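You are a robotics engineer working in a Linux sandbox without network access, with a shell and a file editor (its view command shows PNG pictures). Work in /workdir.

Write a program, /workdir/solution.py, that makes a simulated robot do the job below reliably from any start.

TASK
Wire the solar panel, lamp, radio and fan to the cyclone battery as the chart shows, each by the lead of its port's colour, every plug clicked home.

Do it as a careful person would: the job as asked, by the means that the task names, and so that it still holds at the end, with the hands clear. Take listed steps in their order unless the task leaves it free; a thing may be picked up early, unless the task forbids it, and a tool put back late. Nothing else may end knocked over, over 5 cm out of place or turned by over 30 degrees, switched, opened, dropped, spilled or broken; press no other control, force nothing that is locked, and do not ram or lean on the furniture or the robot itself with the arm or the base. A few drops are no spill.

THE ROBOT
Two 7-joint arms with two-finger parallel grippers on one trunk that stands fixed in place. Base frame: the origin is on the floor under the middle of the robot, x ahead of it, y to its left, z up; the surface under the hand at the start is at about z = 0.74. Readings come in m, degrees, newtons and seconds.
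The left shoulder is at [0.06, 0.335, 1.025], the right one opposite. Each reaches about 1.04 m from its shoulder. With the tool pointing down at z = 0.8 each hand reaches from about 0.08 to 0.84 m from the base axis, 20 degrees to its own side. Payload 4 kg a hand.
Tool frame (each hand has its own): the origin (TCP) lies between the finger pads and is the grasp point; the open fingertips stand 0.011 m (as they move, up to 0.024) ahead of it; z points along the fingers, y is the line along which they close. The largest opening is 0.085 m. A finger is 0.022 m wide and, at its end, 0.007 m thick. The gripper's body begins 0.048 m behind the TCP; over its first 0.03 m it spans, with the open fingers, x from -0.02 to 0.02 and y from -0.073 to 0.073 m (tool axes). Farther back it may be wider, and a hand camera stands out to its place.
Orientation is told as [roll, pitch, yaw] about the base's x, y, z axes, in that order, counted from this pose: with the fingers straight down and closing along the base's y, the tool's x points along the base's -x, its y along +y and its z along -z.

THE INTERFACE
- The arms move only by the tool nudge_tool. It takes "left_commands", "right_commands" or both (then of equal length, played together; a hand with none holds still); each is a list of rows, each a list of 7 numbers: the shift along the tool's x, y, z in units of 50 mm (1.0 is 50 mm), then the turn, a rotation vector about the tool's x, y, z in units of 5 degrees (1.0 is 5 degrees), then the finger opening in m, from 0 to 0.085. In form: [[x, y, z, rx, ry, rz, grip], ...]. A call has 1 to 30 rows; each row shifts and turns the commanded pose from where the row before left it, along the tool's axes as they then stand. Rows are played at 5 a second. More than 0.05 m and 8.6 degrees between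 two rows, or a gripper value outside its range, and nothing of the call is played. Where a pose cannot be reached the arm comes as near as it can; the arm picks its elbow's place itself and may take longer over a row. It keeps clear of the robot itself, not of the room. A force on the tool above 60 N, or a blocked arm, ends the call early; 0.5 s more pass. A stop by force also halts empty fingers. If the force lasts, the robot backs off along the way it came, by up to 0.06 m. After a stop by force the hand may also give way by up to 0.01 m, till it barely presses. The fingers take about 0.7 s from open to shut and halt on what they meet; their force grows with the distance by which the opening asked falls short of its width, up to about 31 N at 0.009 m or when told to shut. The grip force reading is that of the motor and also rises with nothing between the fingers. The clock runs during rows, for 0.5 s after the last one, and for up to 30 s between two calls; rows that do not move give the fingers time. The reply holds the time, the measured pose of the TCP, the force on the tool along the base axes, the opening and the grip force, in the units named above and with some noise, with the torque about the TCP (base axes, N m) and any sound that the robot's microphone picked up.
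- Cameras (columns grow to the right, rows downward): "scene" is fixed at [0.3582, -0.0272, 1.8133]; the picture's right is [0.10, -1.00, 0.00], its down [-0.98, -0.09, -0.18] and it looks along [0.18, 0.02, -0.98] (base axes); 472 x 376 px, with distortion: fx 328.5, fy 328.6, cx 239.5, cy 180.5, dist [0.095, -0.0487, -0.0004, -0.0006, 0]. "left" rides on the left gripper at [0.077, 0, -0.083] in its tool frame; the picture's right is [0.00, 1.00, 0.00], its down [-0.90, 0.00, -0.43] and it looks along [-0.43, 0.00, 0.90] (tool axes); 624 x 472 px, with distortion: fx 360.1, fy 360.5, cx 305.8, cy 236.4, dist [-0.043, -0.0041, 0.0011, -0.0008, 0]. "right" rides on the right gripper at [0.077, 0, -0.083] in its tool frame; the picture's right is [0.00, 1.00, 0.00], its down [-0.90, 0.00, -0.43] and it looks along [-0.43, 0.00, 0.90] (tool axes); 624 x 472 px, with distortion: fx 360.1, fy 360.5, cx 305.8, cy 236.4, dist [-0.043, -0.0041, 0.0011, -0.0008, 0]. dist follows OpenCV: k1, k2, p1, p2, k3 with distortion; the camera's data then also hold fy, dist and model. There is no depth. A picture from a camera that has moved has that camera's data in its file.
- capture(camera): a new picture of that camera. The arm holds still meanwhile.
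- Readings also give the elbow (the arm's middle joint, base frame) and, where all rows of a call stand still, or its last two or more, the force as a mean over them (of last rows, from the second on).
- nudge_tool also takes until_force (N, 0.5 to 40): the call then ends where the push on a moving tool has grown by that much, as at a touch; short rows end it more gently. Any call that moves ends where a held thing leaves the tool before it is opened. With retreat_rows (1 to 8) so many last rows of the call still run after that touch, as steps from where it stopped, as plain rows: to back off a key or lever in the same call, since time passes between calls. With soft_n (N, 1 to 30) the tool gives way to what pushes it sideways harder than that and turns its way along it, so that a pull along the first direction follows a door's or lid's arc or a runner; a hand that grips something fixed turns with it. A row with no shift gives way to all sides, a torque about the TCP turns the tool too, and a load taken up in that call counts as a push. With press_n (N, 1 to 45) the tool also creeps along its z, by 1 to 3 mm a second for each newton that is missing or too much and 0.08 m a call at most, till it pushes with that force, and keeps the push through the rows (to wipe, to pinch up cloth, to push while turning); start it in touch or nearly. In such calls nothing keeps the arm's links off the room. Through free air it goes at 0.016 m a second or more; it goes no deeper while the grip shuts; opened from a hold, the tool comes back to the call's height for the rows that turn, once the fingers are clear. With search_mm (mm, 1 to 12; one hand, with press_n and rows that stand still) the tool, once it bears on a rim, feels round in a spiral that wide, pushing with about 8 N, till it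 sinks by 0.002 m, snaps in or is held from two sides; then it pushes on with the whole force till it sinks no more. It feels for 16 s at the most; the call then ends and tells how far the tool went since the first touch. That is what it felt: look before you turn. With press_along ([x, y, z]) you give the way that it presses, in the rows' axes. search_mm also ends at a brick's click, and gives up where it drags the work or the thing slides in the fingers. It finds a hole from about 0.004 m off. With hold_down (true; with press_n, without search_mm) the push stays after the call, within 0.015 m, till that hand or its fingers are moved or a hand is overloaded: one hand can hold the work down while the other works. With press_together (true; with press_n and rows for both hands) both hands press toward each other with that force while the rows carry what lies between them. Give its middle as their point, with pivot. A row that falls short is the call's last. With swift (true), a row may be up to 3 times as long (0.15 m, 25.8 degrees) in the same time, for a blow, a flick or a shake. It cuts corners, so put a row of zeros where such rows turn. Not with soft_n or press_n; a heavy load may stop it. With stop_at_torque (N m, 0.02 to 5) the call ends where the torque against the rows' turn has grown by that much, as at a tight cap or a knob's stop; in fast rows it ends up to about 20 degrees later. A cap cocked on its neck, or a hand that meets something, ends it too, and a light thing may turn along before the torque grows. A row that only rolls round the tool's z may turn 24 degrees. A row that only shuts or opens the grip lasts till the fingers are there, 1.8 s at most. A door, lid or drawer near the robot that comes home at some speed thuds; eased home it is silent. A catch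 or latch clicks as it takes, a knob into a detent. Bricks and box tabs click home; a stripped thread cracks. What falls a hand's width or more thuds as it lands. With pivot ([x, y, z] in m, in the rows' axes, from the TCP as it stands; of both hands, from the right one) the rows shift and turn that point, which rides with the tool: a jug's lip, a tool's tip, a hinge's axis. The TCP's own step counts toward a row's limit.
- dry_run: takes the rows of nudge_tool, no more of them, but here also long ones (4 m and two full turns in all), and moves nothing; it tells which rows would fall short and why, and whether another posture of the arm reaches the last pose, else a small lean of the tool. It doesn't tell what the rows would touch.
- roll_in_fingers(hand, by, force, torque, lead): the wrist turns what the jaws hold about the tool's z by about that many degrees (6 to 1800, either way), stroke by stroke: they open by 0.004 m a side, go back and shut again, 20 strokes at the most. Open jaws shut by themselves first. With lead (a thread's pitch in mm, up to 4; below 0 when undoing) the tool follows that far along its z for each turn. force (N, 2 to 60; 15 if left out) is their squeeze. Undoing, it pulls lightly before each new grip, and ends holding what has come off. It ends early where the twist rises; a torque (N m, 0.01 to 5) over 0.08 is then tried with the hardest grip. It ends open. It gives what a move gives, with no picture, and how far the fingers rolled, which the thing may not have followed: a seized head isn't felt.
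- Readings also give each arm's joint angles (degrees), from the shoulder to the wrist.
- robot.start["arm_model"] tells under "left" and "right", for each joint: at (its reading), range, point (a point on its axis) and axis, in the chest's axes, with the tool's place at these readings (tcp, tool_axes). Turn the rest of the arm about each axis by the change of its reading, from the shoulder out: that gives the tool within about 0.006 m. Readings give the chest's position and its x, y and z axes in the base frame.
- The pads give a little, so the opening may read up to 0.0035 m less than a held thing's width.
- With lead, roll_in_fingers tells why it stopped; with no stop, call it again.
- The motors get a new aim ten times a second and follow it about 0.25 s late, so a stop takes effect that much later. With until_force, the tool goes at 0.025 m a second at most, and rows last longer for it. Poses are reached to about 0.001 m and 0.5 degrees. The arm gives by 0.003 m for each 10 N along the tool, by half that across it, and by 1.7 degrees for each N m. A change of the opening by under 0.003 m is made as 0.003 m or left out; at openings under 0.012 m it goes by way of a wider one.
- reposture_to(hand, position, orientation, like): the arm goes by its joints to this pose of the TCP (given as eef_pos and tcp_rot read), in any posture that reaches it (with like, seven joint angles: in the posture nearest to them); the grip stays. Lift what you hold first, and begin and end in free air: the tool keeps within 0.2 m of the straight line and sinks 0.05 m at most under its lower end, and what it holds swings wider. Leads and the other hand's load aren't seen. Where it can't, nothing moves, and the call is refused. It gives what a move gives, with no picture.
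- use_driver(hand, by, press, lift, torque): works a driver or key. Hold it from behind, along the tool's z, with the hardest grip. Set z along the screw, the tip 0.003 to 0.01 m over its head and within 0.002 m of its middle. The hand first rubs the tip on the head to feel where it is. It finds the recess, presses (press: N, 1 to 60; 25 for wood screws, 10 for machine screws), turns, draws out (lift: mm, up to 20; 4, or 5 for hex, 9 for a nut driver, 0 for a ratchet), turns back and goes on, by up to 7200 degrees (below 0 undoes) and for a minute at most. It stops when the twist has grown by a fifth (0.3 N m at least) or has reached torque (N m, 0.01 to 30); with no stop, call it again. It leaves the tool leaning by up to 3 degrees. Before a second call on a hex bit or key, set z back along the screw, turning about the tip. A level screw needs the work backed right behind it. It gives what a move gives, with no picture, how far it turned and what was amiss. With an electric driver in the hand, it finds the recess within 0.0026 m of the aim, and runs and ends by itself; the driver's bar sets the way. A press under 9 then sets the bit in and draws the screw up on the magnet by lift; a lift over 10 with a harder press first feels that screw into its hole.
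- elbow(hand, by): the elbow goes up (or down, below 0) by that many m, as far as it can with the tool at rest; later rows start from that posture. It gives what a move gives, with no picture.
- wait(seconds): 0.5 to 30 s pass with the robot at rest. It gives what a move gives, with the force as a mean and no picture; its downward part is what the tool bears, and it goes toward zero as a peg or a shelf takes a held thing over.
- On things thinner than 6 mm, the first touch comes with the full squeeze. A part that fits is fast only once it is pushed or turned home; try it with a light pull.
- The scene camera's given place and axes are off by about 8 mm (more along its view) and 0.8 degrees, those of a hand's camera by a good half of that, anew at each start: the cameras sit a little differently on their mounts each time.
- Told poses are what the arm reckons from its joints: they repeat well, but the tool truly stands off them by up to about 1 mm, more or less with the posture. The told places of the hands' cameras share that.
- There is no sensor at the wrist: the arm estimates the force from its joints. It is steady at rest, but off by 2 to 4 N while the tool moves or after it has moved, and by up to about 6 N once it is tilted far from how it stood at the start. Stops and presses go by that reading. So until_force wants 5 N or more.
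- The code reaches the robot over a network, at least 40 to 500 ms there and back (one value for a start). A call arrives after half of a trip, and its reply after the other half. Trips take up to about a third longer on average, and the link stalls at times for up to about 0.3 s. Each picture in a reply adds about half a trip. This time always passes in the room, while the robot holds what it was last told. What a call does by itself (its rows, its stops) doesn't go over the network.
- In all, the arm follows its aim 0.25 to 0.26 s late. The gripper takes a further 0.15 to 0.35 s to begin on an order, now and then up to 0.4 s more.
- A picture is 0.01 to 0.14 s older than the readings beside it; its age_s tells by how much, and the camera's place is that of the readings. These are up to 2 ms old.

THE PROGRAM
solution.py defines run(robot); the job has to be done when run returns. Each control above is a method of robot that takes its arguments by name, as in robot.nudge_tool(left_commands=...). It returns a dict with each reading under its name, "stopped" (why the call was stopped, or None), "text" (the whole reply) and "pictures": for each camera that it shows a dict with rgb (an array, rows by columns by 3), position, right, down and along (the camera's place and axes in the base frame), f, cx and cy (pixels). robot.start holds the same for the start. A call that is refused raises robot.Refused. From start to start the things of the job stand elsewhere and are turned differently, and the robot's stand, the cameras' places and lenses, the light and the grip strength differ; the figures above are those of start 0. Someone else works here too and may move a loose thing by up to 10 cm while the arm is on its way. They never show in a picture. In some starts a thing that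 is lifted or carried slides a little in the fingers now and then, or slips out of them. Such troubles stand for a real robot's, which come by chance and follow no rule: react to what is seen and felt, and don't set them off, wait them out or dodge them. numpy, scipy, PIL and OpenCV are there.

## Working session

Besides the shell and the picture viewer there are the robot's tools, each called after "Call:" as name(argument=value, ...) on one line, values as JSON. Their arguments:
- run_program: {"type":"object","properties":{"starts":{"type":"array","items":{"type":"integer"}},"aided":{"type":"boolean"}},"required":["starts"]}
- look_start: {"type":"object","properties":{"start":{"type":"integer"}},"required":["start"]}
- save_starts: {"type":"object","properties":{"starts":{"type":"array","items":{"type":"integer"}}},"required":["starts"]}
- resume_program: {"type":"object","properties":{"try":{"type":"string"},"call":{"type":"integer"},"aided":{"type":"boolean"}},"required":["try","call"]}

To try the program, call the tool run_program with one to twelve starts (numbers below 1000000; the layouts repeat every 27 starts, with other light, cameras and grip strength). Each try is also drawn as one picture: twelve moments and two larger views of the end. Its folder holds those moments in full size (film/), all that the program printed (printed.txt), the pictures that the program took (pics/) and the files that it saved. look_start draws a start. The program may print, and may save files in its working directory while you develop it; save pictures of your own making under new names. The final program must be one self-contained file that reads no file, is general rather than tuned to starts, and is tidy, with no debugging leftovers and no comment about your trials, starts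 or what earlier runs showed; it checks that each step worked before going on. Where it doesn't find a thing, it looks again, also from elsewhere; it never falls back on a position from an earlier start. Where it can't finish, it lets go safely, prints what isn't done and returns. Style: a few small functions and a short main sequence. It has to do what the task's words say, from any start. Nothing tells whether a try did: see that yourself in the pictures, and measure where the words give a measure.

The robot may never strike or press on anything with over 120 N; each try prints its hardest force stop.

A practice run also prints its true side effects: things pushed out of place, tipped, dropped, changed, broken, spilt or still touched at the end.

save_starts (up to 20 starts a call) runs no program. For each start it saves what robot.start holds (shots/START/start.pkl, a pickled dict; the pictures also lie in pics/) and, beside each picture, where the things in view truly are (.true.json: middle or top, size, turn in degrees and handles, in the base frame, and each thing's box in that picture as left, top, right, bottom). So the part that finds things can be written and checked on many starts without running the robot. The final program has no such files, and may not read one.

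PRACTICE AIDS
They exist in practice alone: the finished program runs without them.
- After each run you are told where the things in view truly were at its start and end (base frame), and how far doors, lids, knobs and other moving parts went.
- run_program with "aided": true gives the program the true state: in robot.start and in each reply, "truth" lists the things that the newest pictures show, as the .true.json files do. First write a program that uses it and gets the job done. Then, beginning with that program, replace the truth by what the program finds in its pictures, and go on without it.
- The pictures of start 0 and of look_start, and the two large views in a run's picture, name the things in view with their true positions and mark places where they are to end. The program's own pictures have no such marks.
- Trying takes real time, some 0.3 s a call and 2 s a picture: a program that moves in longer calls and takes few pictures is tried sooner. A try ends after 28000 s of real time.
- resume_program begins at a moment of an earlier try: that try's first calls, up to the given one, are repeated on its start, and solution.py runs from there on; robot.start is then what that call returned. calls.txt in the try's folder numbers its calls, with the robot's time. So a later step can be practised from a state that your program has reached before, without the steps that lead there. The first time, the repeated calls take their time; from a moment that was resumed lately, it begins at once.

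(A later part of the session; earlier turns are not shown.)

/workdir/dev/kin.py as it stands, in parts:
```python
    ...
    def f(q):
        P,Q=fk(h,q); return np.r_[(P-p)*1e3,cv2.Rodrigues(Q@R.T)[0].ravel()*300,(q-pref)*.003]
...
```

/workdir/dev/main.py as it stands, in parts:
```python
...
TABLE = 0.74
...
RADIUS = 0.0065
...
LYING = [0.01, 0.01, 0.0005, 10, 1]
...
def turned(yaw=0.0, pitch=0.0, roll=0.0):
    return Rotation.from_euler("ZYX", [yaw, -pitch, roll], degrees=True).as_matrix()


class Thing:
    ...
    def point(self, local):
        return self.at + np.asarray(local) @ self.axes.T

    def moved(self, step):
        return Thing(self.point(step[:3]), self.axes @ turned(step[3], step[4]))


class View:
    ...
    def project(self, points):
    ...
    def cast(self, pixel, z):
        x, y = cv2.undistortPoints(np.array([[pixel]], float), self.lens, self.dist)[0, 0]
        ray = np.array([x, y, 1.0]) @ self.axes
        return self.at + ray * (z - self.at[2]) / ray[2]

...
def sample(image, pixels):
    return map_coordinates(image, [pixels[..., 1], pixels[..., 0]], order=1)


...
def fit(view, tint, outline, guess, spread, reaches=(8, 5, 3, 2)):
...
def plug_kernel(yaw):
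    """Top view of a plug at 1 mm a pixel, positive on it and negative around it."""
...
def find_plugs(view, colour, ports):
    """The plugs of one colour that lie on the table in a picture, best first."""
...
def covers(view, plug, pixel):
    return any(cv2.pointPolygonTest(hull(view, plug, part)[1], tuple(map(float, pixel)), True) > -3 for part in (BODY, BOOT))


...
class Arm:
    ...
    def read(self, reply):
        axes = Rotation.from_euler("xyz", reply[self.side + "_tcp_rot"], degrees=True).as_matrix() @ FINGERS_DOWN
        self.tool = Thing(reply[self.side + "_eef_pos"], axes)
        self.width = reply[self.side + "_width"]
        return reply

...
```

```bash
cd /workdir; ls; ls dev runs; wc -l dev/*.py; cat dev/main.py
```

```text
dev
out
pics
runs
shots
solution.py
start0
dev:
__pycache__
core.py
kin.py
lib.py
main.py
mont.py
quiet.txt
t1.py
t2.py
t3.py
t4.py
t5.py
t6.py
t7.py
vis0.py
wrap.py

runs:
002_start1
004_start1
005_start1
006_start2
006_start4
006_start9
007_start1
008_start1
009_start1
009_start7
010_start7
  146 dev/core.py
   38 dev/kin.py
   44 dev/lib.py
  581 dev/main.py
   17 dev/mont.py
    5 dev/t1.py
   17 dev/t2.py
   25 dev/t3.py
    8 dev/t4.py
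   27 dev/t5.py
   27 dev/t6.py
   21 dev/t7.py
   74 dev/vis0.py
   67 dev/wrap.py
 1097 total
import cv2
import numpy as np
from scipy.ndimage import map_coordinates
from scipy.optimize import least_squares
from scipy.spatial.transform import Rotation

TABLE = 0.74
PORT_Z = TABLE + 0.042
RING = (0.0069, 0.01365)
RADIUS = 0.0065
BODY = (0.0, RADIUS, -0.0271, RADIUS)
BOOT = (-0.0271, 0.00475, -0.040, 0.00285)
CORD = (-0.040, 0.003, -0.050, 0.003)
HUES = {"red": (-3, 16), "yellow": (52, 16), "blue": (221, 20), "green": (140, 30)}
UP = np.array([0.0, 0.0, 1.0])
CHART = {"red": "solar panel", "yellow": "lamp", "blue": "radio", "green": "fan"}
LYING = [0.01, 0.01, 0.0005, 10, 1]
HELD = [0.002, 0.002, 0.0015, 1, 4]
FINGERS_DOWN = np.diag([-1.0, 1.0, -1.0])
FINGER_HEEL = np.array([0.011, 0, 0.024])
FINGER_TOE = np.array([-0.011, 0, 0.024])
CAMERA, CAMERA_TILT = np.array([0.077, 0, -0.083]), 25.5
SHOULDER, WRIST = np.array([0.06, 0.335, 1.025]), 0.31
ELBOW_OUT = [-45, 45, -55, 90, 45, 80, 100]
OPEN, AJAR = 0.085, 0.02
HIGH, LOW, HOVER = 1.05, 0.85, 0.05
SURVEY = [(0.35, 0.2, 15), (0.35, -0.2, 15), (0.38, -0.36, 12), (0.38, 0.36, 12), (0.42, 0.1, 20), (0.42, -0.1, 20), (0.3, -0.1, 10), (0.3, 0.1, 10)]
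CALIBRATION = [(0, 15, 0, 0.28), (40, 20, 0, 0.24), (-30, 15, 0, 0.24), (0, 33, 0, 0.23), (0, 20, 28, 0.24), (0, 12, -20, 0.24), (0, 22, 0, 0.19)]
SEARCH = [(0.11, 0.02, 0), (0.14, 0.12, 15), (0.14, -0.08, -15), (0.22, 0.05, 0)]


def turned(yaw=0.0, pitch=0.0, roll=0.0):
    return Rotation.from_euler("ZYX", [yaw, -pitch, roll], degrees=True).as_matrix()


class Thing:
    def __init__(self, at, axes):
        self.at, self.axes = np.array(at, float), axes

    @property
    def yaw(self):
        return np.degrees(np.arctan2(self.axes[1, 0], self.axes[0, 0]))

    def point(self, local):
        return self.at + np.asarray(local) @ self.axes.T

    def moved(self, step):
        return Thing(self.point(step[:3]), self.axes @ turned(step[3], step[4]))


class View:
    def __init__(self, picture, mount):
        self.picture = picture
        self.lens = np.array([[picture["f"], 0, picture["cx"]], [0, picture["fy"], picture["cy"]], [0, 0, 1.0]])
        self.dist = np.array(picture["dist"], float)
        self.remount(mount)
        rgb = cv2.GaussianBlur(picture["rgb"].astype(np.float32), (0, 0), 0.6)
        grey = np.median(rgb[: len(rgb) // 2].reshape(-1, 3), axis=0) + 1
        self.hsv = cv2.cvtColor(rgb / grey, cv2.COLOR_RGB2HSV)

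    def remount(self, mount):
        axes = np.array([self.picture[k] for k in ("right", "down", "along")], float)
        self.at = self.picture["position"] + mount[:3] @ axes
        self.axes = Rotation.from_rotvec(mount[3:]).as_matrix() @ axes

    def project(self, points):
        q = (np.asarray(points) - self.at) @ self.axes.T
        x, y = (q[..., i] / np.maximum(q[..., 2], 1e-3) for i in (0, 1))
        k1, k2, p1, p2, k3 = self.dist
        r = np.minimum(x * x + y * y, 2.0)
        gain = 1 + r * (k1 + r * (k2 + r * k3))
        flat = np.stack([x * gain + 2 * p1 * x * y + p2 * (r + 2 * x * x),
                         y * gain + 2 * p2 * x * y + p1 * (r + 2 * y * y)], -1)
        return flat * np.diag(self.lens)[:2] + self.lens[:2, 2]

    def cast(self, pixel, z):
        x, y = cv2.undistortPoints(np.array([[pixel]], float), self.lens, self.dist)[0, 0]
        ray = np.array([x, y, 1.0]) @ self.axes
        return self.at + ray * (z - self.at[2]) / ray[2]

    def tint(self, colour):
        hue, width = HUES[colour]
        off = np.abs((self.hsv[..., 0] - hue + 180) % 360 - 180) / width
        chroma = self.hsv[..., 1] * self.hsv[..., 2] * np.clip(3 - 2 * off, 0, 1)
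        near = cv2.dilate(chroma, np.ones((5, 5)))
        vivid = cv2.dilate(self.hsv[..., 1] * (off < 1) * (chroma > 0.12), np.ones((5, 5)))
        return chroma / (near + 0.04) * np.clip((vivid - 0.3) / 0.1, 0, 1)


def sample(image, pixels):
    return map_coordinates(image, [pixels[..., 1], pixels[..., 0]], order=1)


def circle(x, radius, n=32):
    angle = np.linspace(0, 2 * np.pi, n, endpoint=False)
    return np.c_[np.full(n, x), radius * np.cos(angle), radius * np.sin(angle)]


def normals(along):
    return along[:, ::-1] * [1, -1] / np.linalg.norm(along, axis=1, keepdims=True)


def ring_outline(view, ring):
    points, out = [], []
    for radius, sign in zip(RING, (-1, 1)):
        rim = circle(0, radius, 48)
        pixels = view.project(ring.point(rim))
        normal = normals(np.roll(pixels, -1, 0) - np.roll(pixels, 1, 0))
        points.append(rim)
        out.append(normal * sign * np.sign(normal[0] @ (pixels[0] - pixels.mean(0))))
    return np.vstack(points), np.vstack(out)


def hull(view, plug, part):
    rims = np.vstack([circle(*part[:2]), circle(*part[2:])])
    pixels = view.project(plug.point(rims)).astype(np.float32)
    order = cv2.convexHull(pixels, returnPoints=False)[:, 0]
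    return rims[order], pixels[order]


def plug_outline(view, plug):
    hulls = [hull(view, plug, part) for part in (BODY, BOOT, CORD)]
    points, out = [], []
    for rims, pixels in hulls[:2]:
        sides = np.roll(pixels, -1, 0) - pixels
        ends = np.r_[0, np.cumsum(np.linalg.norm(sides, axis=1))]
        index, share = np.divmod(np.interp(np.arange(0.5, ends[-1], 1.5), ends, np.arange(len(ends))), 1)
        for i, t, normal in zip(index.astype(int), share, normals(sides[index.astype(int)])):
            outside = tuple(map(float, pixels[i] + t * sides[i] + 1.5 * normal))
            if all(cv2.pointPolygonTest(other, outside, False) < 0 for _, other in hulls):
                points.append(rims[i] + t * (rims[(i + 1) % len(rims)] - rims[i]))
                out.append(normal)
    return np.array(points), np.array(out)


def edge_offsets(tint, pixels, out, reach):
    steps = np.arange(-reach - 1.5, reach + 1.6, 0.5)
    profile = sample(tint, pixels[:, None] + out[:, None] * steps[:, None])
    drop = profile[:, :-6] - profile[:, 6:]
    best = np.argmax(drop - 0.1 * np.abs(steps[3:-3]) / reach, axis=1)
    window = np.take_along_axis(profile, best[:, None] + np.arange(7), axis=1)
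    fall = np.maximum(-np.diff(window, axis=1), 0) + 1e-6
    return steps[best] + fall @ np.arange(0.25, 3, 0.5) / fall.sum(1), drop.max(1) > 0.4


def fit(view, tint, outline, guess, spread, reaches=(8, 5, 3, 2)):
    spread, x = np.array(spread, float), np.zeros(5)
    for reach in reaches:
        thing = guess.moved(x * spread)
        points, out = outline(view, thing)
        pixels = view.project(thing.point(points))
        offset, found = edge_offsets(tint, pixels, out, reach)
        slope = np.array([((view.project(guess.moved((x + 0.01 * e) * spread).point(points)) - pixels) * out).sum(1)
                          for e in np.eye(5)]).T / 0.01
        step = np.zeros(5)
        for scale in reach * np.array([1, 0.5, 0.3, 0.25, 0.25]):
            weight = found * 0.3 / (1 + ((offset - slope @ step) / scale) ** 2) ** 2
            step = np.linalg.solve(slope.T @ (slope * weight[:, None]) + np.eye(5), slope.T @ (weight * offset) - x)
        x = x + step
    return guess.moved(x * spread), np.mean(found & (np.abs(offset - slope @ step) < 1.0))


# ---------------------------------------------------------------- finding things

def find_rings(view, colour):
    """The free ports of one colour in a picture."""
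    tint = view.tint(colour)
    contours, tree = cv2.findContours((tint > 0.5).astype(np.uint8), cv2.RETR_CCOMP, cv2.CHAIN_APPROX_NONE)
    rings = []
    for contour, links in zip(contours, tree[0] if contours else []):
        if links[3] < 0 or len(contour) < 10:
            continue
        guess = Thing(view.cast(contour[:, 0].mean(0), PORT_Z), turned())
        hole, band, plate = (sample(tint, view.project(guess.point(circle(0, r)))).mean() for r in (0.004, 0.0103, 0.018))
        if band - hole - plate > 0.35:
            ring, score = fit(view, tint, ring_outline, guess, [0.03, 0.01, 0.02, 15, 0.1], (4, 3, 2, 2))
            if score > 0.7:
                rings.append(ring)
    return rings


def plug_kernel(yaw):
    """Top view of a plug at 1 mm a pixel, positive on it and negative around it."""
    grid = np.stack(np.meshgrid(*[np.arange(-42, 43)] * 2, indexing="ij"), -1) @ turned(yaw)[:2, :2]
    along, across = grid[..., 0] - 14, np.abs(grid[..., 1])
    half = np.interp(along, [-53, -40, -27.5, -27, 0], [2, 2.5, 4.5, 6.5, 6.5], left=-9, right=-9)
    inside = across < half - 0.5
    around = (across > half + 2.5) & (across < 14) & (along > -50) & ((along < 0) | (along > 3)) & (along < 10)
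    return (inside / inside.sum() - around / around.sum()).astype(np.float32)


def find_plugs(view, colour, ports):
    """The plugs of one colour that lie on the table in a picture, best first."""
    tint = view.tint(colour)
    middle = view.cast(view.lens[:2, 2], TABLE)
    xs, ys = np.arange(0.18, max(p.at[0] for p in ports), 0.001), middle[1] + np.arange(-0.32, 0.32, 0.001)
    ground = np.stack(np.meshgrid(xs, ys, [TABLE + RADIUS], indexing="ij"), -1)[:, :, 0]
    top = sample(tint, view.project(ground)).astype(np.float32)
    yaws = np.arange(-180, 180, 12)
    scores = np.array([cv2.filter2D(top, -1, plug_kernel(yaw), borderType=cv2.BORDER_CONSTANT) for yaw in yaws])
    plugs = []
    while scores.max() > 0.4:
        k, i, j = np.unravel_index(np.argmax(scores), scores.shape)
        scores[:, max(i - 16, 0):i + 17, max(j - 16, 0):j + 17] = 0
        guess = Thing(ground[i, j], turned(yaws[k])).moved([0.014, 0, 0, 0, 0])
        plug, score = fit(view, tint, plug_outline, guess, LYING, (4, 3, 2, 2))
        seen_at = view.project(plug.point([-0.02, 0, 0]))
        if score > 0.5 and not any(p.filled and covers(view, p, seen_at) for p in ports):
            plugs.append(plug)
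    return plugs


def covers(view, plug, pixel):
    return any(cv2.pointPolygonTest(hull(view, plug, part)[1], tuple(map(float, pixel)), True) > -3 for part in (BODY, BOOT))


# ---------------------------------------------------------------- the arms

def aim(yaw, tilt, roll=0.0):
    """Tool axes: fingers down, leaning their tips forward by tilt toward yaw."""
    return turned(yaw, tilt, roll) @ FINGERS_DOWN


class Arm:
    def __init__(self, robot, side):
        self.robot, self.side = robot, side
        self.out = 1 if side == "left" else -1
        self.mount = np.zeros(6)
        self.grip = OPEN
        self.read(robot.start)

    def read(self, reply):
        axes = Rotation.from_euler("xyz", reply[self.side + "_tcp_rot"], degrees=True).as_matrix() @ FINGERS_DOWN
        self.tool = Thing(reply[self.side + "_eef_pos"], axes)
        self.width = reply[self.side + "_width"]
        return reply

    def rows(self, start, goal, count):
        turn = Rotation.from_matrix(start.axes.T @ goal.axes).as_rotvec() / count
        shift = start.axes.T @ (goal.at - start.at) / count
        return [[*map(float, Rotation.from_rotvec(-i * turn).apply(shift) / 0.05), *map(float, np.degrees(turn) / 5), self.grip]
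                for i in range(count)]

    def play(self, rows, **options):
        return self.read(self.robot.nudge_tool(**{self.side + "_commands": rows}, **options))

    def move(self, goal, step=0.045, **options):
        angle = np.degrees(Rotation.from_matrix(self.tool.axes.T @ goal.axes).magnitude())
        count = int(np.clip(max(np.linalg.norm(goal.at - self.tool.at) / step, angle / 8) + 1, 1, 28))
        return self.play(self.rows(self.tool, goal, count) + [[0] * 6 + [self.grip]] * 2, **options)

    def go(self, goal, step=0.045, within=0.006):
        for _ in range(3):
            stopped = self.move(goal, step)["stopped"]
            if stopped or np.linalg.norm(goal.at - self.tool.at) < within:
                break
        if stopped or np.linalg.norm(goal.at - self.tool.at) > 0.006:
            raise Trouble(f"the {self.side} hand did not get where it was sent")

    def shift(self, by, step=0.045):
        self.move(Thing(self.tool.at + by, self.tool.axes), step)

    def set_grip(self, grip):
        self.grip = grip
        self.play([[0] * 6 + [grip]] * 3)

    def look(self):
        return View(self.robot.capture(camera=self.side)["pictures"][self.side], self.mount)

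    def reaches(self, goals):
        rows = [self.rows(a, b, 1)[0] for a, b in zip([self.tool] + goals, goals)]
        return "short" not in self.robot.dry_run(**{self.side + "_commands": rows})["text"]

    def park(self):
        if self.tool.at[2] < HIGH - 0.01:
            self.shift((HIGH - self.tool.at[2]) * UP)
        goal = Thing([0.38, self.out * 0.55, HIGH + 0.03], aim(self.out * 50, 0))
        self.read(self.robot.reposture_to(hand=self.side, position=list(goal.at), orientation=[0, 0, self.out * 50], like=ELBOW_OUT))
        self.parked = True


def spare_reach(arm, tool):
    """How far the wrist stays from the nearest and the farthest place that the arm can hold it."""
    span = np.linalg.norm(tool.point([0, 0, -WRIST]) - SHOULDER * [1, arm.out, 1])
    return min(span - 0.255, 0.70 - span)


def viewpoint(target, axes, distance, off=8.0):
    """The tool pose whose camera has target that far off, off degrees from its axis away from the fingers."""
    angle = np.radians(off - CAMERA_TILT)
    return Thing(target - axes @ (CAMERA + distance * np.array([np.sin(angle), 0, np.cos(angle)])), axes)


def carrying(held, place):
    """The tool pose that brings a thing, held at that pose in the tool's frame, to place."""
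    axes = place.axes @ held.axes.T
    return Thing(place.at - axes @ held.at, axes)


def seen_from(tool, thing):
    return Thing((thing.at - tool.at) @ tool.axes, tool.axes.T @ thing.axes)


def grasp(plug, tilt, back=0.0245, clear=0.0015):
    """The tool pose with the fingers' lowest corner that far behind the plug's front and over the table."""
    axes = aim(plug.yaw, tilt)
    corner = plug.point([-back, 0, 0])
    return Thing([*corner[:2], TABLE + clear] - axes @ FINGER_HEEL, axes)


class Bench:
    """The two arms and what is known of the ports."""

    def __init__(self, robot):
        self.arms = [Arm(robot, side) for side in ("left", "right")]
        self.ports = []

    @property
    def front(self):
        return min((port.at[0] for port in self.ports), default=0.42)

    def arm_for(self, *tools):
        own = self.arms[int(np.mean([tool.at[1] for tool in tools]) < 0)]
        return max(self.arms, key=lambda arm: (min(0.01, *(spare_reach(arm, tool) for tool in tools)), arm is own))

    def bring(self, arm, goal, grip):
        """Takes an empty hand to goal, clear of the devices, with the other arm out of the way."""
        for other in self.arms:
            if other is not arm and not other.parked:
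                self.clear(other)
                other.park()
        arm.grip = grip
        if arm.parked:
            arm.parked = False
            arm.go(Thing([min(goal.at[0], self.front - 0.07), goal.at[1], HIGH], goal.axes), within=0.02)
        elif np.linalg.norm(goal.at[:2] - arm.tool.at[:2]) > 0.06:
            self.clear(arm)
            arm.move(Thing([min(goal.at[0], self.front - 0.07), goal.at[1], max(goal.at[2], LOW)], goal.axes))
        arm.go(goal)

    def clear(self, arm):
        by = np.array([min(0, self.front - 0.07 - arm.tool.at[0]), 0, max(0, LOW - arm.tool.at[2])])
        if np.linalg.norm(by) > 0.005 and arm.tool.at[2] < HIGH - 0.02:
            arm.shift(by)

    def twin(self, port):
        return next(p for p in self.ports if p.colour == port.colour and p is not port)


# ---------------------------------------------------------------- the steps

class Trouble(Exception):
    """A step did not work out."""


class Port(Thing):
    def __init__(self, ring, colour):
        super().__init__(ring.at, ring.axes)
        self.colour, self.filled, self.on_battery = colour, False, False

    def __str__(self):
        return f"{self.colour} port of the {'battery' if self.on_battery else CHART[self.colour]}"


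def find_ports(bench):
    """Looks along the row until two ports of each colour are known."""
    ports = []
    for x, y, tilt in SURVEY:
        arm = bench.arms[int(y < 0)]
        bench.bring(arm, Thing([x, y, HIGH], aim(0, tilt)), OPEN)
        view = arm.look()
        for colour in CHART:
            for ring in find_rings(view, colour):
                ring.at = view.cast(view.project(ring.at), PORT_Z)
                ports = [p for p in ports if p.colour != colour or np.linalg.norm(p.at - ring.at) > 0.05] + [Port(ring, colour)]
        if all(sum(p.colour == colour for p in ports) == 2 for colour in CHART):
            middle = np.mean([p.at for p in ports], axis=0)
            for colour in CHART:
                min((p for p in ports if p.colour == colour), key=lambda p: np.linalg.norm(p.at - middle)).on_battery = True
            return ports
    raise Trouble("not all eight ports were found")


def calibrate(bench, arm):
    """Finds how the hand's camera really sits, from the battery's ports seen from several sides."""
    ports = [p for p in bench.ports if p.on_battery]
    middle = np.mean([p.at for p in ports], axis=0)
    sights = []
    for yaw, tilt, roll, distance in CALIBRATION:
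        goal = viewpoint(middle, aim(arm.out * yaw, tilt, arm.out * roll), distance)
        if sights:
            arm.move(goal)
        else:
            bench.bring(arm, goal, OPEN)
        view = arm.look()
        for i, port in enumerate(ports):
            sights += [(view, i, view.axes @ (ring.at - view.at)) for ring in find_rings(view, port.colour)
                       if np.linalg.norm(ring.at - port.at) < 0.05]

    def misfit(x):
        errors = [x[:6] / [0.004, 0.004, 0.012, 0.006, 0.006, 0.006], [(x[6] - PORT_Z) / 0.0005]]
        for view, i, seen in sights:
            view.remount(x[:6])
            due = view.axes @ ([*x[7 + 2 * i:9 + 2 * i], x[6]] - view.at)
            errors.append(np.r_[(due[:2] / due[2] - seen[:2] / seen[2]) / 0.0012, (due[2] / seen[2] - 1) / 0.01])
        return np.concatenate(errors)

    best = least_squares(misfit, np.r_[np.zeros(6), PORT_Z, np.ravel([p.at[:2] for p in ports])], loss="soft_l1", x_scale="jac")
    if len(sights) < 12 or np.percentile(np.abs(best.fun), 90) > 3:
        raise Trouble(f"the {arm.side} camera could not be calibrated")
    arm.mount = best.x[:6]
    return best


def update_port(bench, view, port):
    """Takes the port's pose from a picture; tells whether it was seen."""
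    twin = bench.twin(port)
    rings = [r for r in find_rings(view, port.colour)
             if np.linalg.norm(r.at - port.at) < min(0.13, np.linalg.norm(r.at - twin.at))]
    if rings:
        guess = Thing(view.cast(view.project(rings[0].at), PORT_Z), rings[0].axes)
        ring, _ = fit(view, view.tint(port.colour), ring_outline, guess, [0.01, 0.01, 0.0007, 10, 0.1], (2, 2))
        port.at, port.axes = ring.at, turned(ring.yaw)
    return bool(rings)


def look_at_port(bench, port):
    for yaw, distance in ((0, 0.2), (20, 0.28), (-20, 0.28)):
        goal = viewpoint(port.at, aim(yaw, 12), distance, off=4)
        arm = bench.arm_for(goal)
        bench.bring(arm, goal, 0.0)
        if update_port(bench, arm.look(), port):
            return
    raise Trouble(f"the {port} was not found")


def back_up(bench, ports):
    """Slides a device against the rail behind it, so that it stands firm and square for the plugs."""
    before = ports[0].at
    look_at_port(bench, ports[0])
    spot = np.mean([p.at for p in ports], axis=0) if len(ports) == 1 else ports[0].point([0, -np.sign(ports[0].at[1] - ports[1].at[1]) * 0.0235, 0])
    for tilt in (20, 15, 10, 5):
        axes = aim(0, tilt)
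        start = Thing(spot - axes @ FINGER_TOE - [0.012, 0, 0], axes)
        arm = bench.arm_for(start)
        if spare_reach(arm, start) > 0:
            break
    bench.bring(arm, Thing(start.at + [-0.01, 0, 0.04], axes), 0.0)
    arm.go(start)
    arm.move(Thing(start.at + [0.055, 0, 0], axes), 0.005, until_force=30)
    arm.shift([-0.025, 0, 0.02])
    for port in ports:
        port.at = port.at + [arm.tool.at[0] - start.at[0] + 0.013, 0, 0]
    look_at_port(bench, ports[0])


def find_plug(bench, port):
    """The loose plug that belongs to a port, with the picture that shows it."""
    twin = bench.twin(port)
    toward = np.sign(twin.at[1] - port.at[1])
    best = None
    for dx, dy, yaw in SEARCH:
        goal = viewpoint(np.array([bench.front - dx, port.at[1] + toward * dy, TABLE]), aim(yaw, 0), 0.3, off=10)
        arm = bench.arm_for(goal)
        bench.bring(arm, goal, OPEN)
        view = arm.look()
        plugs = sorted(find_plugs(view, port.colour, bench.ports), key=lambda plug: toward * plug.at[1])
        if plugs:
            best = plugs[0], view
            if twin.filled or len(plugs) > 1 or toward * (2 * plugs[0].at[1] - port.at[1] - twin.at[1]) < 0:
                break
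    if best is None:
        raise Trouble(f"no loose {port.colour} plug was found")
    return best


def lookout(bench, port):
    """Where a held plug waits so that the camera sees both it and the port."""
    toward = np.sign(bench.twin(port).at[1] - port.at[1])
    return port.moved([-0.045, toward * 0.03, 0.03, 0, 0])


def choose_grasp(bench, plug, port):
    """The arm and tilt that reach both the plug and its port."""
    for tilt in (20, 17) if port.on_battery or port.colour == "blue" else (20, 15, 10, 5):
        tool = grasp(plug, tilt)
        held = seen_from(tool, plug)
        tools = [tool, tool.moved([0, 0, -HOVER, 0, 0]), carrying(held, lookout(bench, port)), carrying(held, port.moved([-0.02, 0, 0, 0, 0]))]
        arm = bench.arm_for(*tools)
        if min(spare_reach(arm, t) for t in tools) > 0:
            return arm, tilt
    raise Trouble("no arm reaches both the plug and its port")


def pick(bench, arm, plug, colour, tilt):
    """Takes a plug off the table; gives its pose in the tool's frame."""
    bench.bring(arm, grasp(plug, tilt).moved([0, 0, -HOVER, 0, 0]), AJAR)
    view = arm.look()
    plug, score = fit(view, view.tint(colour), plug_outline, plug, LYING, (12, 6, 3, 2))
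    if score < 0.5:
        raise Trouble(f"the {colour} plug is no longer where it was seen")
    tool = grasp(plug, tilt)
    arm.go(tool.moved([0, 0, -0.02, 0, 0]), within=0.001)
    arm.move(tool, 0.005, until_force=8)
    arm.set_grip(0.0)
    if not 0.011 < arm.width < 0.0148:
        raise Trouble(f"the fingers did not shut on the {colour} plug alone")
    held = seen_from(arm.tool, Thing(plug.at, turned(yaw_of(arm.tool))))
    held.at[1] = 0
    return held


def yaw_of(tool):
    return np.degrees(np.arctan2(-tool.axes[0, 1], tool.axes[1, 1]))


def insert(bench, arm, held, port):
    """Carries the held plug to its port and pushes it in; tells whether it clicked."""
    wait = carrying(held, lookout(bench, port))
    x = min(arm.tool.at[0], wait.at[0], bench.front - 0.065)
    arm.move(Thing([x, arm.tool.at[1], wait.at[2]], arm.tool.axes), 0.02)
    arm.go(wait, 0.02)
    view = arm.look()
    if arm.width < 0.008:
        raise Trouble(f"the {port.colour} plug slipped out of the fingers")
    plug, score = fit(view, view.tint(port.colour), plug_outline, Thing(arm.tool.point(held.at), arm.tool.axes @ held.axes), HELD)
    held = seen_from(arm.tool, plug)
    if not update_port(bench, view, port):
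        raise Trouble(f"the {port} is not where it was seen")
    arm.go(carrying(held, port.moved([-0.016, 0, 0, 0, 0])), 0.02, within=0.0008)
    arm.look()
    reply = arm.move(carrying(held, port.moved([0.014, 0, 0, 0, 0])), 0.003, until_force=32)
    return "snap" in str(reply.get("heard"))


def let_go(arm):
    arm.set_grip(AJAR + 0.005)
    arm.move(arm.tool.moved([0, 0, -HOVER, 0, 0]), 0.02)


def gap(arm, port):
    """How far the plug in a port stands out from home."""
    view = arm.look()
    plug, score = fit(view, view.tint(port.colour), plug_outline, port, [0.005, 0.001, 0.001, 3, 3])
    return -seen_from(port, plug).at[0] if score > 0.4 else np.inf


def plug_in(bench, port):
    plug, view = find_plug(bench, port)
    arm, tilt = choose_grasp(bench, plug, port)
    try:
        held = pick(bench, arm, plug, port.colour, tilt)
        clicked = insert(bench, arm, held, port)
    finally:
        let_go(arm)
    port.filled = gap(arm, port) < 0.003 or clicked


def run(robot):
    bench = Bench(robot)
    for arm in bench.arms:
        arm.park()
    bench.ports = find_ports(bench)
    for arm in bench.arms[::-1]:
        calibrate(bench, arm)
    back_up(bench, [p for colour in ("red", "green") for p in bench.ports if p.on_battery and p.colour == colour] + [p for p in bench.ports if p.on_battery and p.colour in ("yellow", "blue")])
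    for port in sorted(bench.ports, key=lambda p: p.at[1]):
        if not port.on_battery:
            back_up(bench, [port])
    for colour in CHART:
        ports = sorted((p for p in bench.ports if p.colour == colour), key=lambda p: p.on_battery)
        for port in ports * 2:
            if not port.filled:
                try:
                    plug_in(bench, port)
                except Trouble as trouble:
                    print(trouble)
    for arm in bench.arms:
        bench.clear(arm)
        arm.park()
    print("not done:", [str(p) for p in bench.ports if not p.filled])
```

```bash
cd /workdir; cat dev/wrap.py; cat dev/t7.py; cat dev/mont.py; cat dev/kin.py; cat solution.py; cat dev/quiet.txt
```

```text
"""Development wrapper: runs dev/main.py and logs its steps against the truth."""
import sys, pickle, time, functools, shutil, numpy as np
sys.path.insert(0,'/workdir/dev')
import main as M
np.set_printoptions(suppress=True,linewidth=200,precision=1)
S=dict(n=0,t=0,truth=[],depth=0,pic=None); EV=[]
def log(*a):
    with open('log.txt','a') as f: print(f"{S['n']:3d} {S['t']:5.0f}"+' '*(1+2*S['depth'])+' '.join(map(str,a)),file=f)
def fmt(v):
    if isinstance(v,M.Port): return f"<{v.colour}{'B' if v.on_battery else 'D'} {v.at*1e3} {v.yaw:.1f}>"
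    if isinstance(v,M.Thing): return f"<{v.at*1e3} {v.yaw:.1f}>"
    if isinstance(v,M.Arm): return v.side
    if isinstance(v,(M.Bench,M.View)): return ''
    if isinstance(v,(list,tuple)): return '('+' '.join(map(fmt,v))+')'
    if isinstance(v,float): return f'{v:.4f}'
    if hasattr(v,'fun'): return f"mount {v.x[:3]*1e3} {np.degrees(v.x[3:6]).round(2).tolist()} z {v.x[6]*1e3:.1f} n {len(v.fun)//3-2} p90 {np.percentile(np.abs(v.fun),90):.2f}"
    return str(v)[:60]
class Proxy:
    def __init__(s,r): s._r=r; s.start=r.start; s.Refused=r.Refused; S['truth']=r.start.get('truth',[])
    def __getattr__(s,name):
        def call(**kw):
            S['n']+=1
            try: r=getattr(s._r,name)(**kw)
            except s.Refused as e: log('.REFUSED',name,e); S['n']-=1; raise
            S['t']=r.get('time_s',S['t']); S['truth']=r.get('truth',S['truth'])
            h=kw.get('hand') or kw.get('camera') or ('left' if 'left_commands' in kw else 'right')
            if name=='capture': S['pic']=f"{S['n']:03d}_{h}"; log('.pic',S['pic'])
            elif name=='dry_run': log('.dry',r['text'][:200])
            else:
                extra=[l[:150] for l in r['text'].split('\n') if not l.startswith(('left_','right_','chest','time','left joints','right joints')) and 'as much as was asked' not in l]
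                log('.'+name[:5],h[0],np.array(r[h+'_eef_pos'])*1e3,r[h+'_tcp_rot'],'F',r[h+'_wrist_force'],'w',r[h+'_width'],'q',np.round(r[h+'_joint angles']).astype(int).tolist(),{k:v for k,v in kw.items() if 'commands' not in k and name=='nudge_tool'} or '','STOP' if r['stopped'] else '',*(['!!']+extra if extra else []))
            EV.append(('call',S['n'],name,{k:v for k,v in r.items() if k not in('pictures',)}))
            return r
        return call
def true_plug(at,colour=None):
    best=None
    for t in S['truth']:
        if t['name'].endswith(' plug') and (colour is None or t['name'].startswith(colour)):
            R=M.turned(t['yaw']+90,90-t['tilt']); T=M.Thing(np.array(t['centre'])+R[:,0]*.015,R)
            if best is None or np.linalg.norm(T.at-at)<np.linalg.norm(best[0].at-at): best=(T,t)
    return best
fit0=M.fit
def fit(view,tint,outline,guess,spread,*a):
    th,sc=fit0(view,tint,outline,guess,spread,*a)
    if outline is M.plug_outline:
        tp=true_plug(th.at); d=M.seen_from(guess,th)
        pitch=np.degrees(np.arcsin(th.axes[2,0]))
        log('~fit',fmt(th),f'pitch {pitch:.1f} score {sc:.2f} moved',d.at*1e3,*(['| err',M.seen_from(tp[0],th).at*1e3,f"yaw {th.yaw-tp[0].yaw:.0f} tilt {tp[1]['tilt']}"] if tp else []))
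        EV.append(('fit',S['n'],S['pic'],view.at,view.axes,guess.at,guess.axes,spread,th.at,th.axes,sc,tp and tp[1]))
    return th,sc
M.fit=fit
def traced(f):
    @functools.wraps(f)
    def g(*a,**k):
        log('>'+f.__name__,*map(fmt,a)); S['depth']+=1
        try: r=f(*a,**k)
        except M.Trouble as e: S['depth']-=1; log('<'+f.__name__,'TROUBLE',e); raise
        S['depth']-=1; log('<'+f.__name__,fmt(r),*[fmt(x) for x in a if isinstance(x,M.Port)]); return r
    return g
QUIET='turned sample circle normals ring_outline hull plug_outline edge_offsets fit find_rings plug_kernel covers aim spare_reach viewpoint carrying seen_from grasp lookout yaw_of run'.split()
import types
for n,f in list(vars(M).items()):
    if isinstance(f,types.FunctionType) and f.__module__=='main' and n not in QUIET+getattr(M,'_Q',[]) and n not in open('/workdir/dev/quiet.txt').read().split(): setattr(M,n,traced(f))
def run(robot):
    shutil.copy('/workdir/dev/main.py','main_used.py'); t=time.time()
    try: M.run(Proxy(robot))
    finally: pickle.dump(EV,open('events.pkl','wb')); log('real',round(time.time()-t))
import sys,json,time; sys.path.insert(0,'/workdir/dev')
from main import *
from mont import load
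from kin import things
np.set_printoptions(suppress=True,linewidth=200,precision=1)
tot=miss=extra=0; t0=time.time(); R=0
for s in range(0,27,2):
    T=things(s); face=max([t['centre'][0] for t in T if 'plug' not in t['name'] and 'lead' not in t['name']]+[.55])-.05
    for h in('left','right'):
        v=View(load(s)['pictures'][h],np.zeros(6)); P=[Port(Thing([face,0,0],turned()),'red')]
        R+=sum(len(find_rings(v,c)) for c in CHART)
        for c in CHART:
            F=find_plugs(v,c,P); tt=[t for t in T if t['name']==c+' plug']
            for t in tt:
                u=v.project(np.array(t['centre']))
                if 25<u[0]<600 and 25<u[1]<270:
                    tot+=1
                    if not any(np.linalg.norm(f.point([-.015,0,0])-t['centre'])<.02 and abs(f.yaw-t['yaw']-90)<12 for f in F): miss+=1; print('miss',s,h,c,u)
            for f in F:
                if not any(np.linalg.norm(f.point([-.015,0,0])-t['centre'])<.025 and abs(f.yaw-t['yaw']-90)<15 for t in tt): extra+=1; print('extra',s,h,c,f.at*1e3,round(f.yaw),v.project(f.at))
print(tot,miss,extra,R,time.time()-t0)
import pickle, numpy as np, cv2, sys
def load(s): return pickle.load(open(f'/workdir/shots/{s}/start.pkl','rb'))
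def grid(ims,n):
    h=max(i.shape[0] for i in ims); w=max(i.shape[1] for i in ims)
    ims=[np.pad(i,((0,h-i.shape[0]),(0,w-i.shape[1]),(0,0))) for i in ims]
    while len(ims)%n: ims.append(np.zeros_like(ims[0]))
    return np.vstack([np.hstack(ims[i:i+n]) for i in range(0,len(ims),n)])
def save(n,im): cv2.imwrite(f'/workdir/out/{n}.png',im[...,::-1])
if __name__=='__main__':
    for k in range(3):
        ims=[]
        for s in range(9*k,9*k+9):
            im=load(s)['pictures']['scene']['rgb'][0:290,40:440].copy()
            im=cv2.resize(im,None,fx=1.6,fy=1.6,interpolation=cv2.INTER_CUBIC)
            cv2.putText(im,str(s),(5,25),0,0.9,(255,255,0),2)
            ims.append(im)
        save(f'scene{k}',grid(ims,3))
import sys,json; sys.path.insert(0,'/workdir/dev')
from mont import *
from lib import aim
from scipy.spatial.transform import Rotation as Rot
from scipy.optimize import least_squares
D=load(0); CH=np.array(D['chest position'])
NOM=np.array([10,40,-55,105,60,55,85.])
def fk(h,q,full=False):
    m=D['arm_model'][h]; R=np.eye(3); t=np.zeros(3); pts=[]; ax=[]
    for a,p,d in zip(m['axis'],m['point'],np.radians(q-np.array(m['at']))):
        a=np.array(a); p=np.array(p); pts.append(R@p+t+CH); ax.append(R@a)
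        Ri=cv2.Rodrigues(a*d)[0]; t=t+R@(p-Ri@p); R=R@Ri
    P,Q=R@m['tcp']+t+CH,R@np.array(m['tool_axes']).T
    return (P,Q,np.array(pts),np.array(ax)) if full else (P,Q)
def ik(h,p,R,q0=NOM,pref=NOM):
    lo,hi=np.array(D['arm_model'][h]['range']).T; lo=lo+2; hi=hi-2; lo[1]=5
    def f(q):
        P,Q=fk(h,q); return np.r_[(P-p)*1e3,cv2.Rodrigues(Q@R.T)[0].ravel()*300,(q-pref)*.003]
    def J(q):
        P,Q,pts,ax=fk(h,q,True); k=np.pi/180
        return np.vstack([np.cross(ax,P-pts).T*1e3*k,ax.T*300*k,np.eye(7)*.003])
    r=least_squares(f,np.clip(q0,lo+.1,hi-.1),J,bounds=(lo,hi),max_nfev=60); return r.x,np.linalg.norm(r.fun[:6])
def things(s):
    T={}
    for c in ['scene','left','right']:
        for t in json.load(open(f'/workdir/shots/{s}/pics/000_{c}.true.json'))['things']: T[(t['name'],tuple(t['centre']))]=t
    return list(T.values())
if __name__=='__main__':
    np.set_printoptions(suppress=True,linewidth=200,precision=0)
    for x in(.31,.36,.42,.5,.62):
      for y in(-.15,0,.15,.25,.33,.45):
        out=[]
        for yaw in(-35,0,35):
            for th in(25,20,15,10,5,0,-5):
                q,e=ik('left',np.array([x,y,.768]),aim(yaw,th))
                if e<1: break
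            out.append(f"{th if e<1 else 'X':>3} {str(q):38s} ez{fk('left',q,True)[2][3][2]:.2f}")
        print(x,f'{y:5}',' '.join(out))
import sys; sys.path.insert(0,'/workdir/dev')
from wrap import run
```

```bash
cd /workdir; python - <<'E'
import re
s=open('dev/main.py').read()
old=s[s.index('def find_plugs'):s.index('def covers')]
new='''def find_plugs(view, colour, ports):
    """The plugs of one colour that lie on the table in a picture, best first."""
    tint = view.tint(colour)
    middle = view.cast(view.lens[:2, 2], TABLE)
    xs, ys = np.arange(0.18, max(p.at[0] for p in ports), 0.001), middle[1] + np.arange(-0.32, 0.32, 0.001)
    ground = np.stack(np.meshgrid(xs, ys, [TABLE + RADIUS], indexing="ij"), -1)[:, :, 0]
    top = sample(tint, view.project(ground)).astype(np.float32)
    yaws = np.arange(-180, 180, 12)
    scores = np.array([cv2.filter2D(top, -1, plug_kernel(yaw), borderType=cv2.BORDER_CONSTANT) for yaw in yaws])
    plugs = []
    while scores.max() > 0.45:
        k, i, j = np.unravel_index(np.argmax(scores), scores.shape)
        guess = Thing(ground[i, j], turned(yaws[k])).moved([0.014, 0, 0, 0, 0])
        plug, score = fit(view, tint, plug_outline, guess, LYING, (4, 3, 2, 2))
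        plug.sc = scores.max(), score
        local = (ground - guess.at) @ guess.axes
        scores[:, (np.abs(local[..., 0] + 0.02) < 0.03) & (np.abs(local[..., 1]) < 0.009)] = 0
        seen_at = view.project(plug.point([-0.02, 0, 0]))
        if score > 0.5 and not any(p.filled and covers(view, p, seen_at) for p in ports):
            plugs.append(plug)
    return plugs


'''
s=s.replace(old,new); open('dev/main.py','w').write(s)
t=open('dev/t7.py').read()
t=t.replace("round(f.yaw),v.project(f.at))","round(f.yaw),v.project(f.at),np.round(f.sc,2).tolist())\n                else: G.append(f.sc)").replace("R=0\n","R=0; G=[]\n")+"print(np.percentile(G,[0,5,25,50],axis=0).round(2).tolist())\n"
open('dev/t7.py','w').write(t)
E
python dev/t7.py
```

```text
extra 0 left yellow [591.8 142.2 746.5] -83 [297.6 241.6] [0.51, 0.61]
miss 0 left blue [ 68.4 211.5]
extra 0 right red [455.8  14.9 746.5] -2 [422.7 206.3] [0.55, 0.51]
extra 0 right red [478.1  16.1 746.5] -2 [421.5 219.6] [0.51, 0.51]
extra 0 right red [357.3  85.5 746.5] -86 [479.9 142.6] [0.49, 0.54]
miss 0 right yellow [525.8 243.8]
extra 4 right yellow [430.2  46.8 746.5] -96 [509.3 157.9] [0.5, 0.65]
miss 6 right yellow [558.4 144. ]
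miss 8 left blue [ 57.6 188.8]
miss 8 right yellow [534.9 186.7]
miss 10 left blue [47.9 72. ]
miss 10 right yellow [586.1 104.9]
extra 10 right yellow [493.7 130.4 746.5] -95 [484.8 174.3] [0.54, 0.63]
extra 10 right green [310.2  24.8 746.5] -166 [418.5   0.7] [0.62, 0.65]
miss 12 left blue [ 50.1 151.2]
extra 12 right blue [ 485.2 -150.8  746.5] -107 [315.3 181.8] [0.49, 0.52]
miss 16 left blue [ 68.7 232.3]
miss 16 right yellow [577.9 180.6]
extra 20 left red [539.8 374.9 746.5] -96 [423.4 252.7] [0.51, 0.63]
miss 20 left blue [ 97.6 205.3]
miss 20 right yellow [574.7  92.3]
extra 22 left yellow [549.5 210.  746.5] -84 [304.5 230.6] [0.5, 0.53]
miss 22 left blue [ 56.4 150.3]
miss 24 right yellow [544.3 184.9]
178 14 10 18 28.84709334373474
[[0.47, 0.63], [0.7, 0.82], [0.74, 0.91], [0.76, 0.93]]
```

```bash
cd /workdir; sed -i 's/while scores.max() > 0.45:/while scores.max() > 0.5:/; s/        if score > 0.5 and not any(p.filled/        if score > 0.66 and not any(p.filled/' dev/main.py; grep -n "0.66\|> 0.5:" dev/main.py
```

```text
202:    while scores.max() > 0.5:
210:        if score > 0.66 and not any(p.filled and covers(view, p, seen_at) for p in ports):
```

Call:
run_program(starts=[1], aided=true)

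```text
start 1: the program ran to its end; ended at 506 s after 317 calls; force stops 0; side effects: none; picture: runs/011_start1/film.png
truly, at the start (base frame, m): red lead middle [0.367, 0.181, 0.743]; red plug middle [0.494, 0.036, 0.746], turned -87.0 degrees; red plug middle [0.464, 0.346, 0.746], turned -87.0 degrees; yellow lead middle [0.374, 0.166, 0.743]; yellow plug middle [0.424, 0.086, 0.746], turned -113.0 degrees; yellow plug middle [0.457, 0.192, 0.746], turned -114.0 degrees; blue lead middle [0.376, -0.126, 0.743]; blue plug middle [0.464, -0.081, 0.746], turned -100.0 degrees; blue plug middle [0.431, -0.202, 0.746], turned -100.0 degrees; green lead middle [0.329, -0.221, 0.742]; green plug middle [0.393, -0.036, 0.746], turned -72.0 degrees; green plug middle [0.48, -0.346, 0.746], turned -72.0 degrees; storm radio middle [0.574, -0.195, 0.808], turned -84.0 degrees; battery fan middle [0.587, -0.348, 0.838], turned -94.0 degrees; storm lamp middle [0.572, 0.174, 0.827], turned -81.0 degrees; cyclone battery middle [0.605, 0.0, 0.835], turned -90.0 degrees
truly, at the end (base frame, m): red lead middle [0.384, 0.176, 0.743]; red plug middle [0.504, 0.052, 0.746], turned -80.0 degrees; red plug middle [0.5, 0.301, 0.747], turned -104.0 degrees; yellow lead middle [0.4, 0.112, 0.743]; yellow plug middle [0.473, 0.084, 0.747], turned -73.0 degrees; yellow plug middle [0.47, 0.138, 0.747], turned -113.0 degrees; blue lead middle [0.414, -0.136, 0.743]; blue plug middle [0.494, -0.099, 0.747], turned -105.0 degrees; blue plug middle [0.482, -0.18, 0.747], turned -75.0 degrees; green lead middle [0.384, -0.196, 0.743]; green plug middle [0.502, -0.057, 0.747], turned -97.0 degrees; green plug middle [0.496, -0.317, 0.747], turned -68.0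 degrees; battery fan middle [0.606, -0.35, 0.838], turned -90.0 degrees; solar panel middle [0.606, 0.337, 0.862], turned -90.0 degrees
the red port of the solar panel is not where it was seen
the red port of the battery is not where it was seen
the red port of the solar panel is not where it was seen
the red port of the battery is not where it was seen
the yellow port of the lamp is not where it was seen
the yellow port of the battery is not where it was seen
the yellow port of the lamp is not where it was seen
the yellow port of the battery is not where it was seen
the blue plug slipped out of the fingers
the blue port of the battery is not where it was seen
the blue port of the radio is not where it was seen
the blue port of the battery is not where it was seen
the green port of the fan is not where it was seen
the green port of the battery is not where it was seen
the green port of the fan is not where it was seen
the green port of the battery is not where it was seen
not done: ['red port of the solar panel', 'red port of the battery', 'yellow port of the battery', 'yellow port of the lamp', 'blue port of the battery', 'blue port of the radio', 'green port of the battery', 'green port of the fan']
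```

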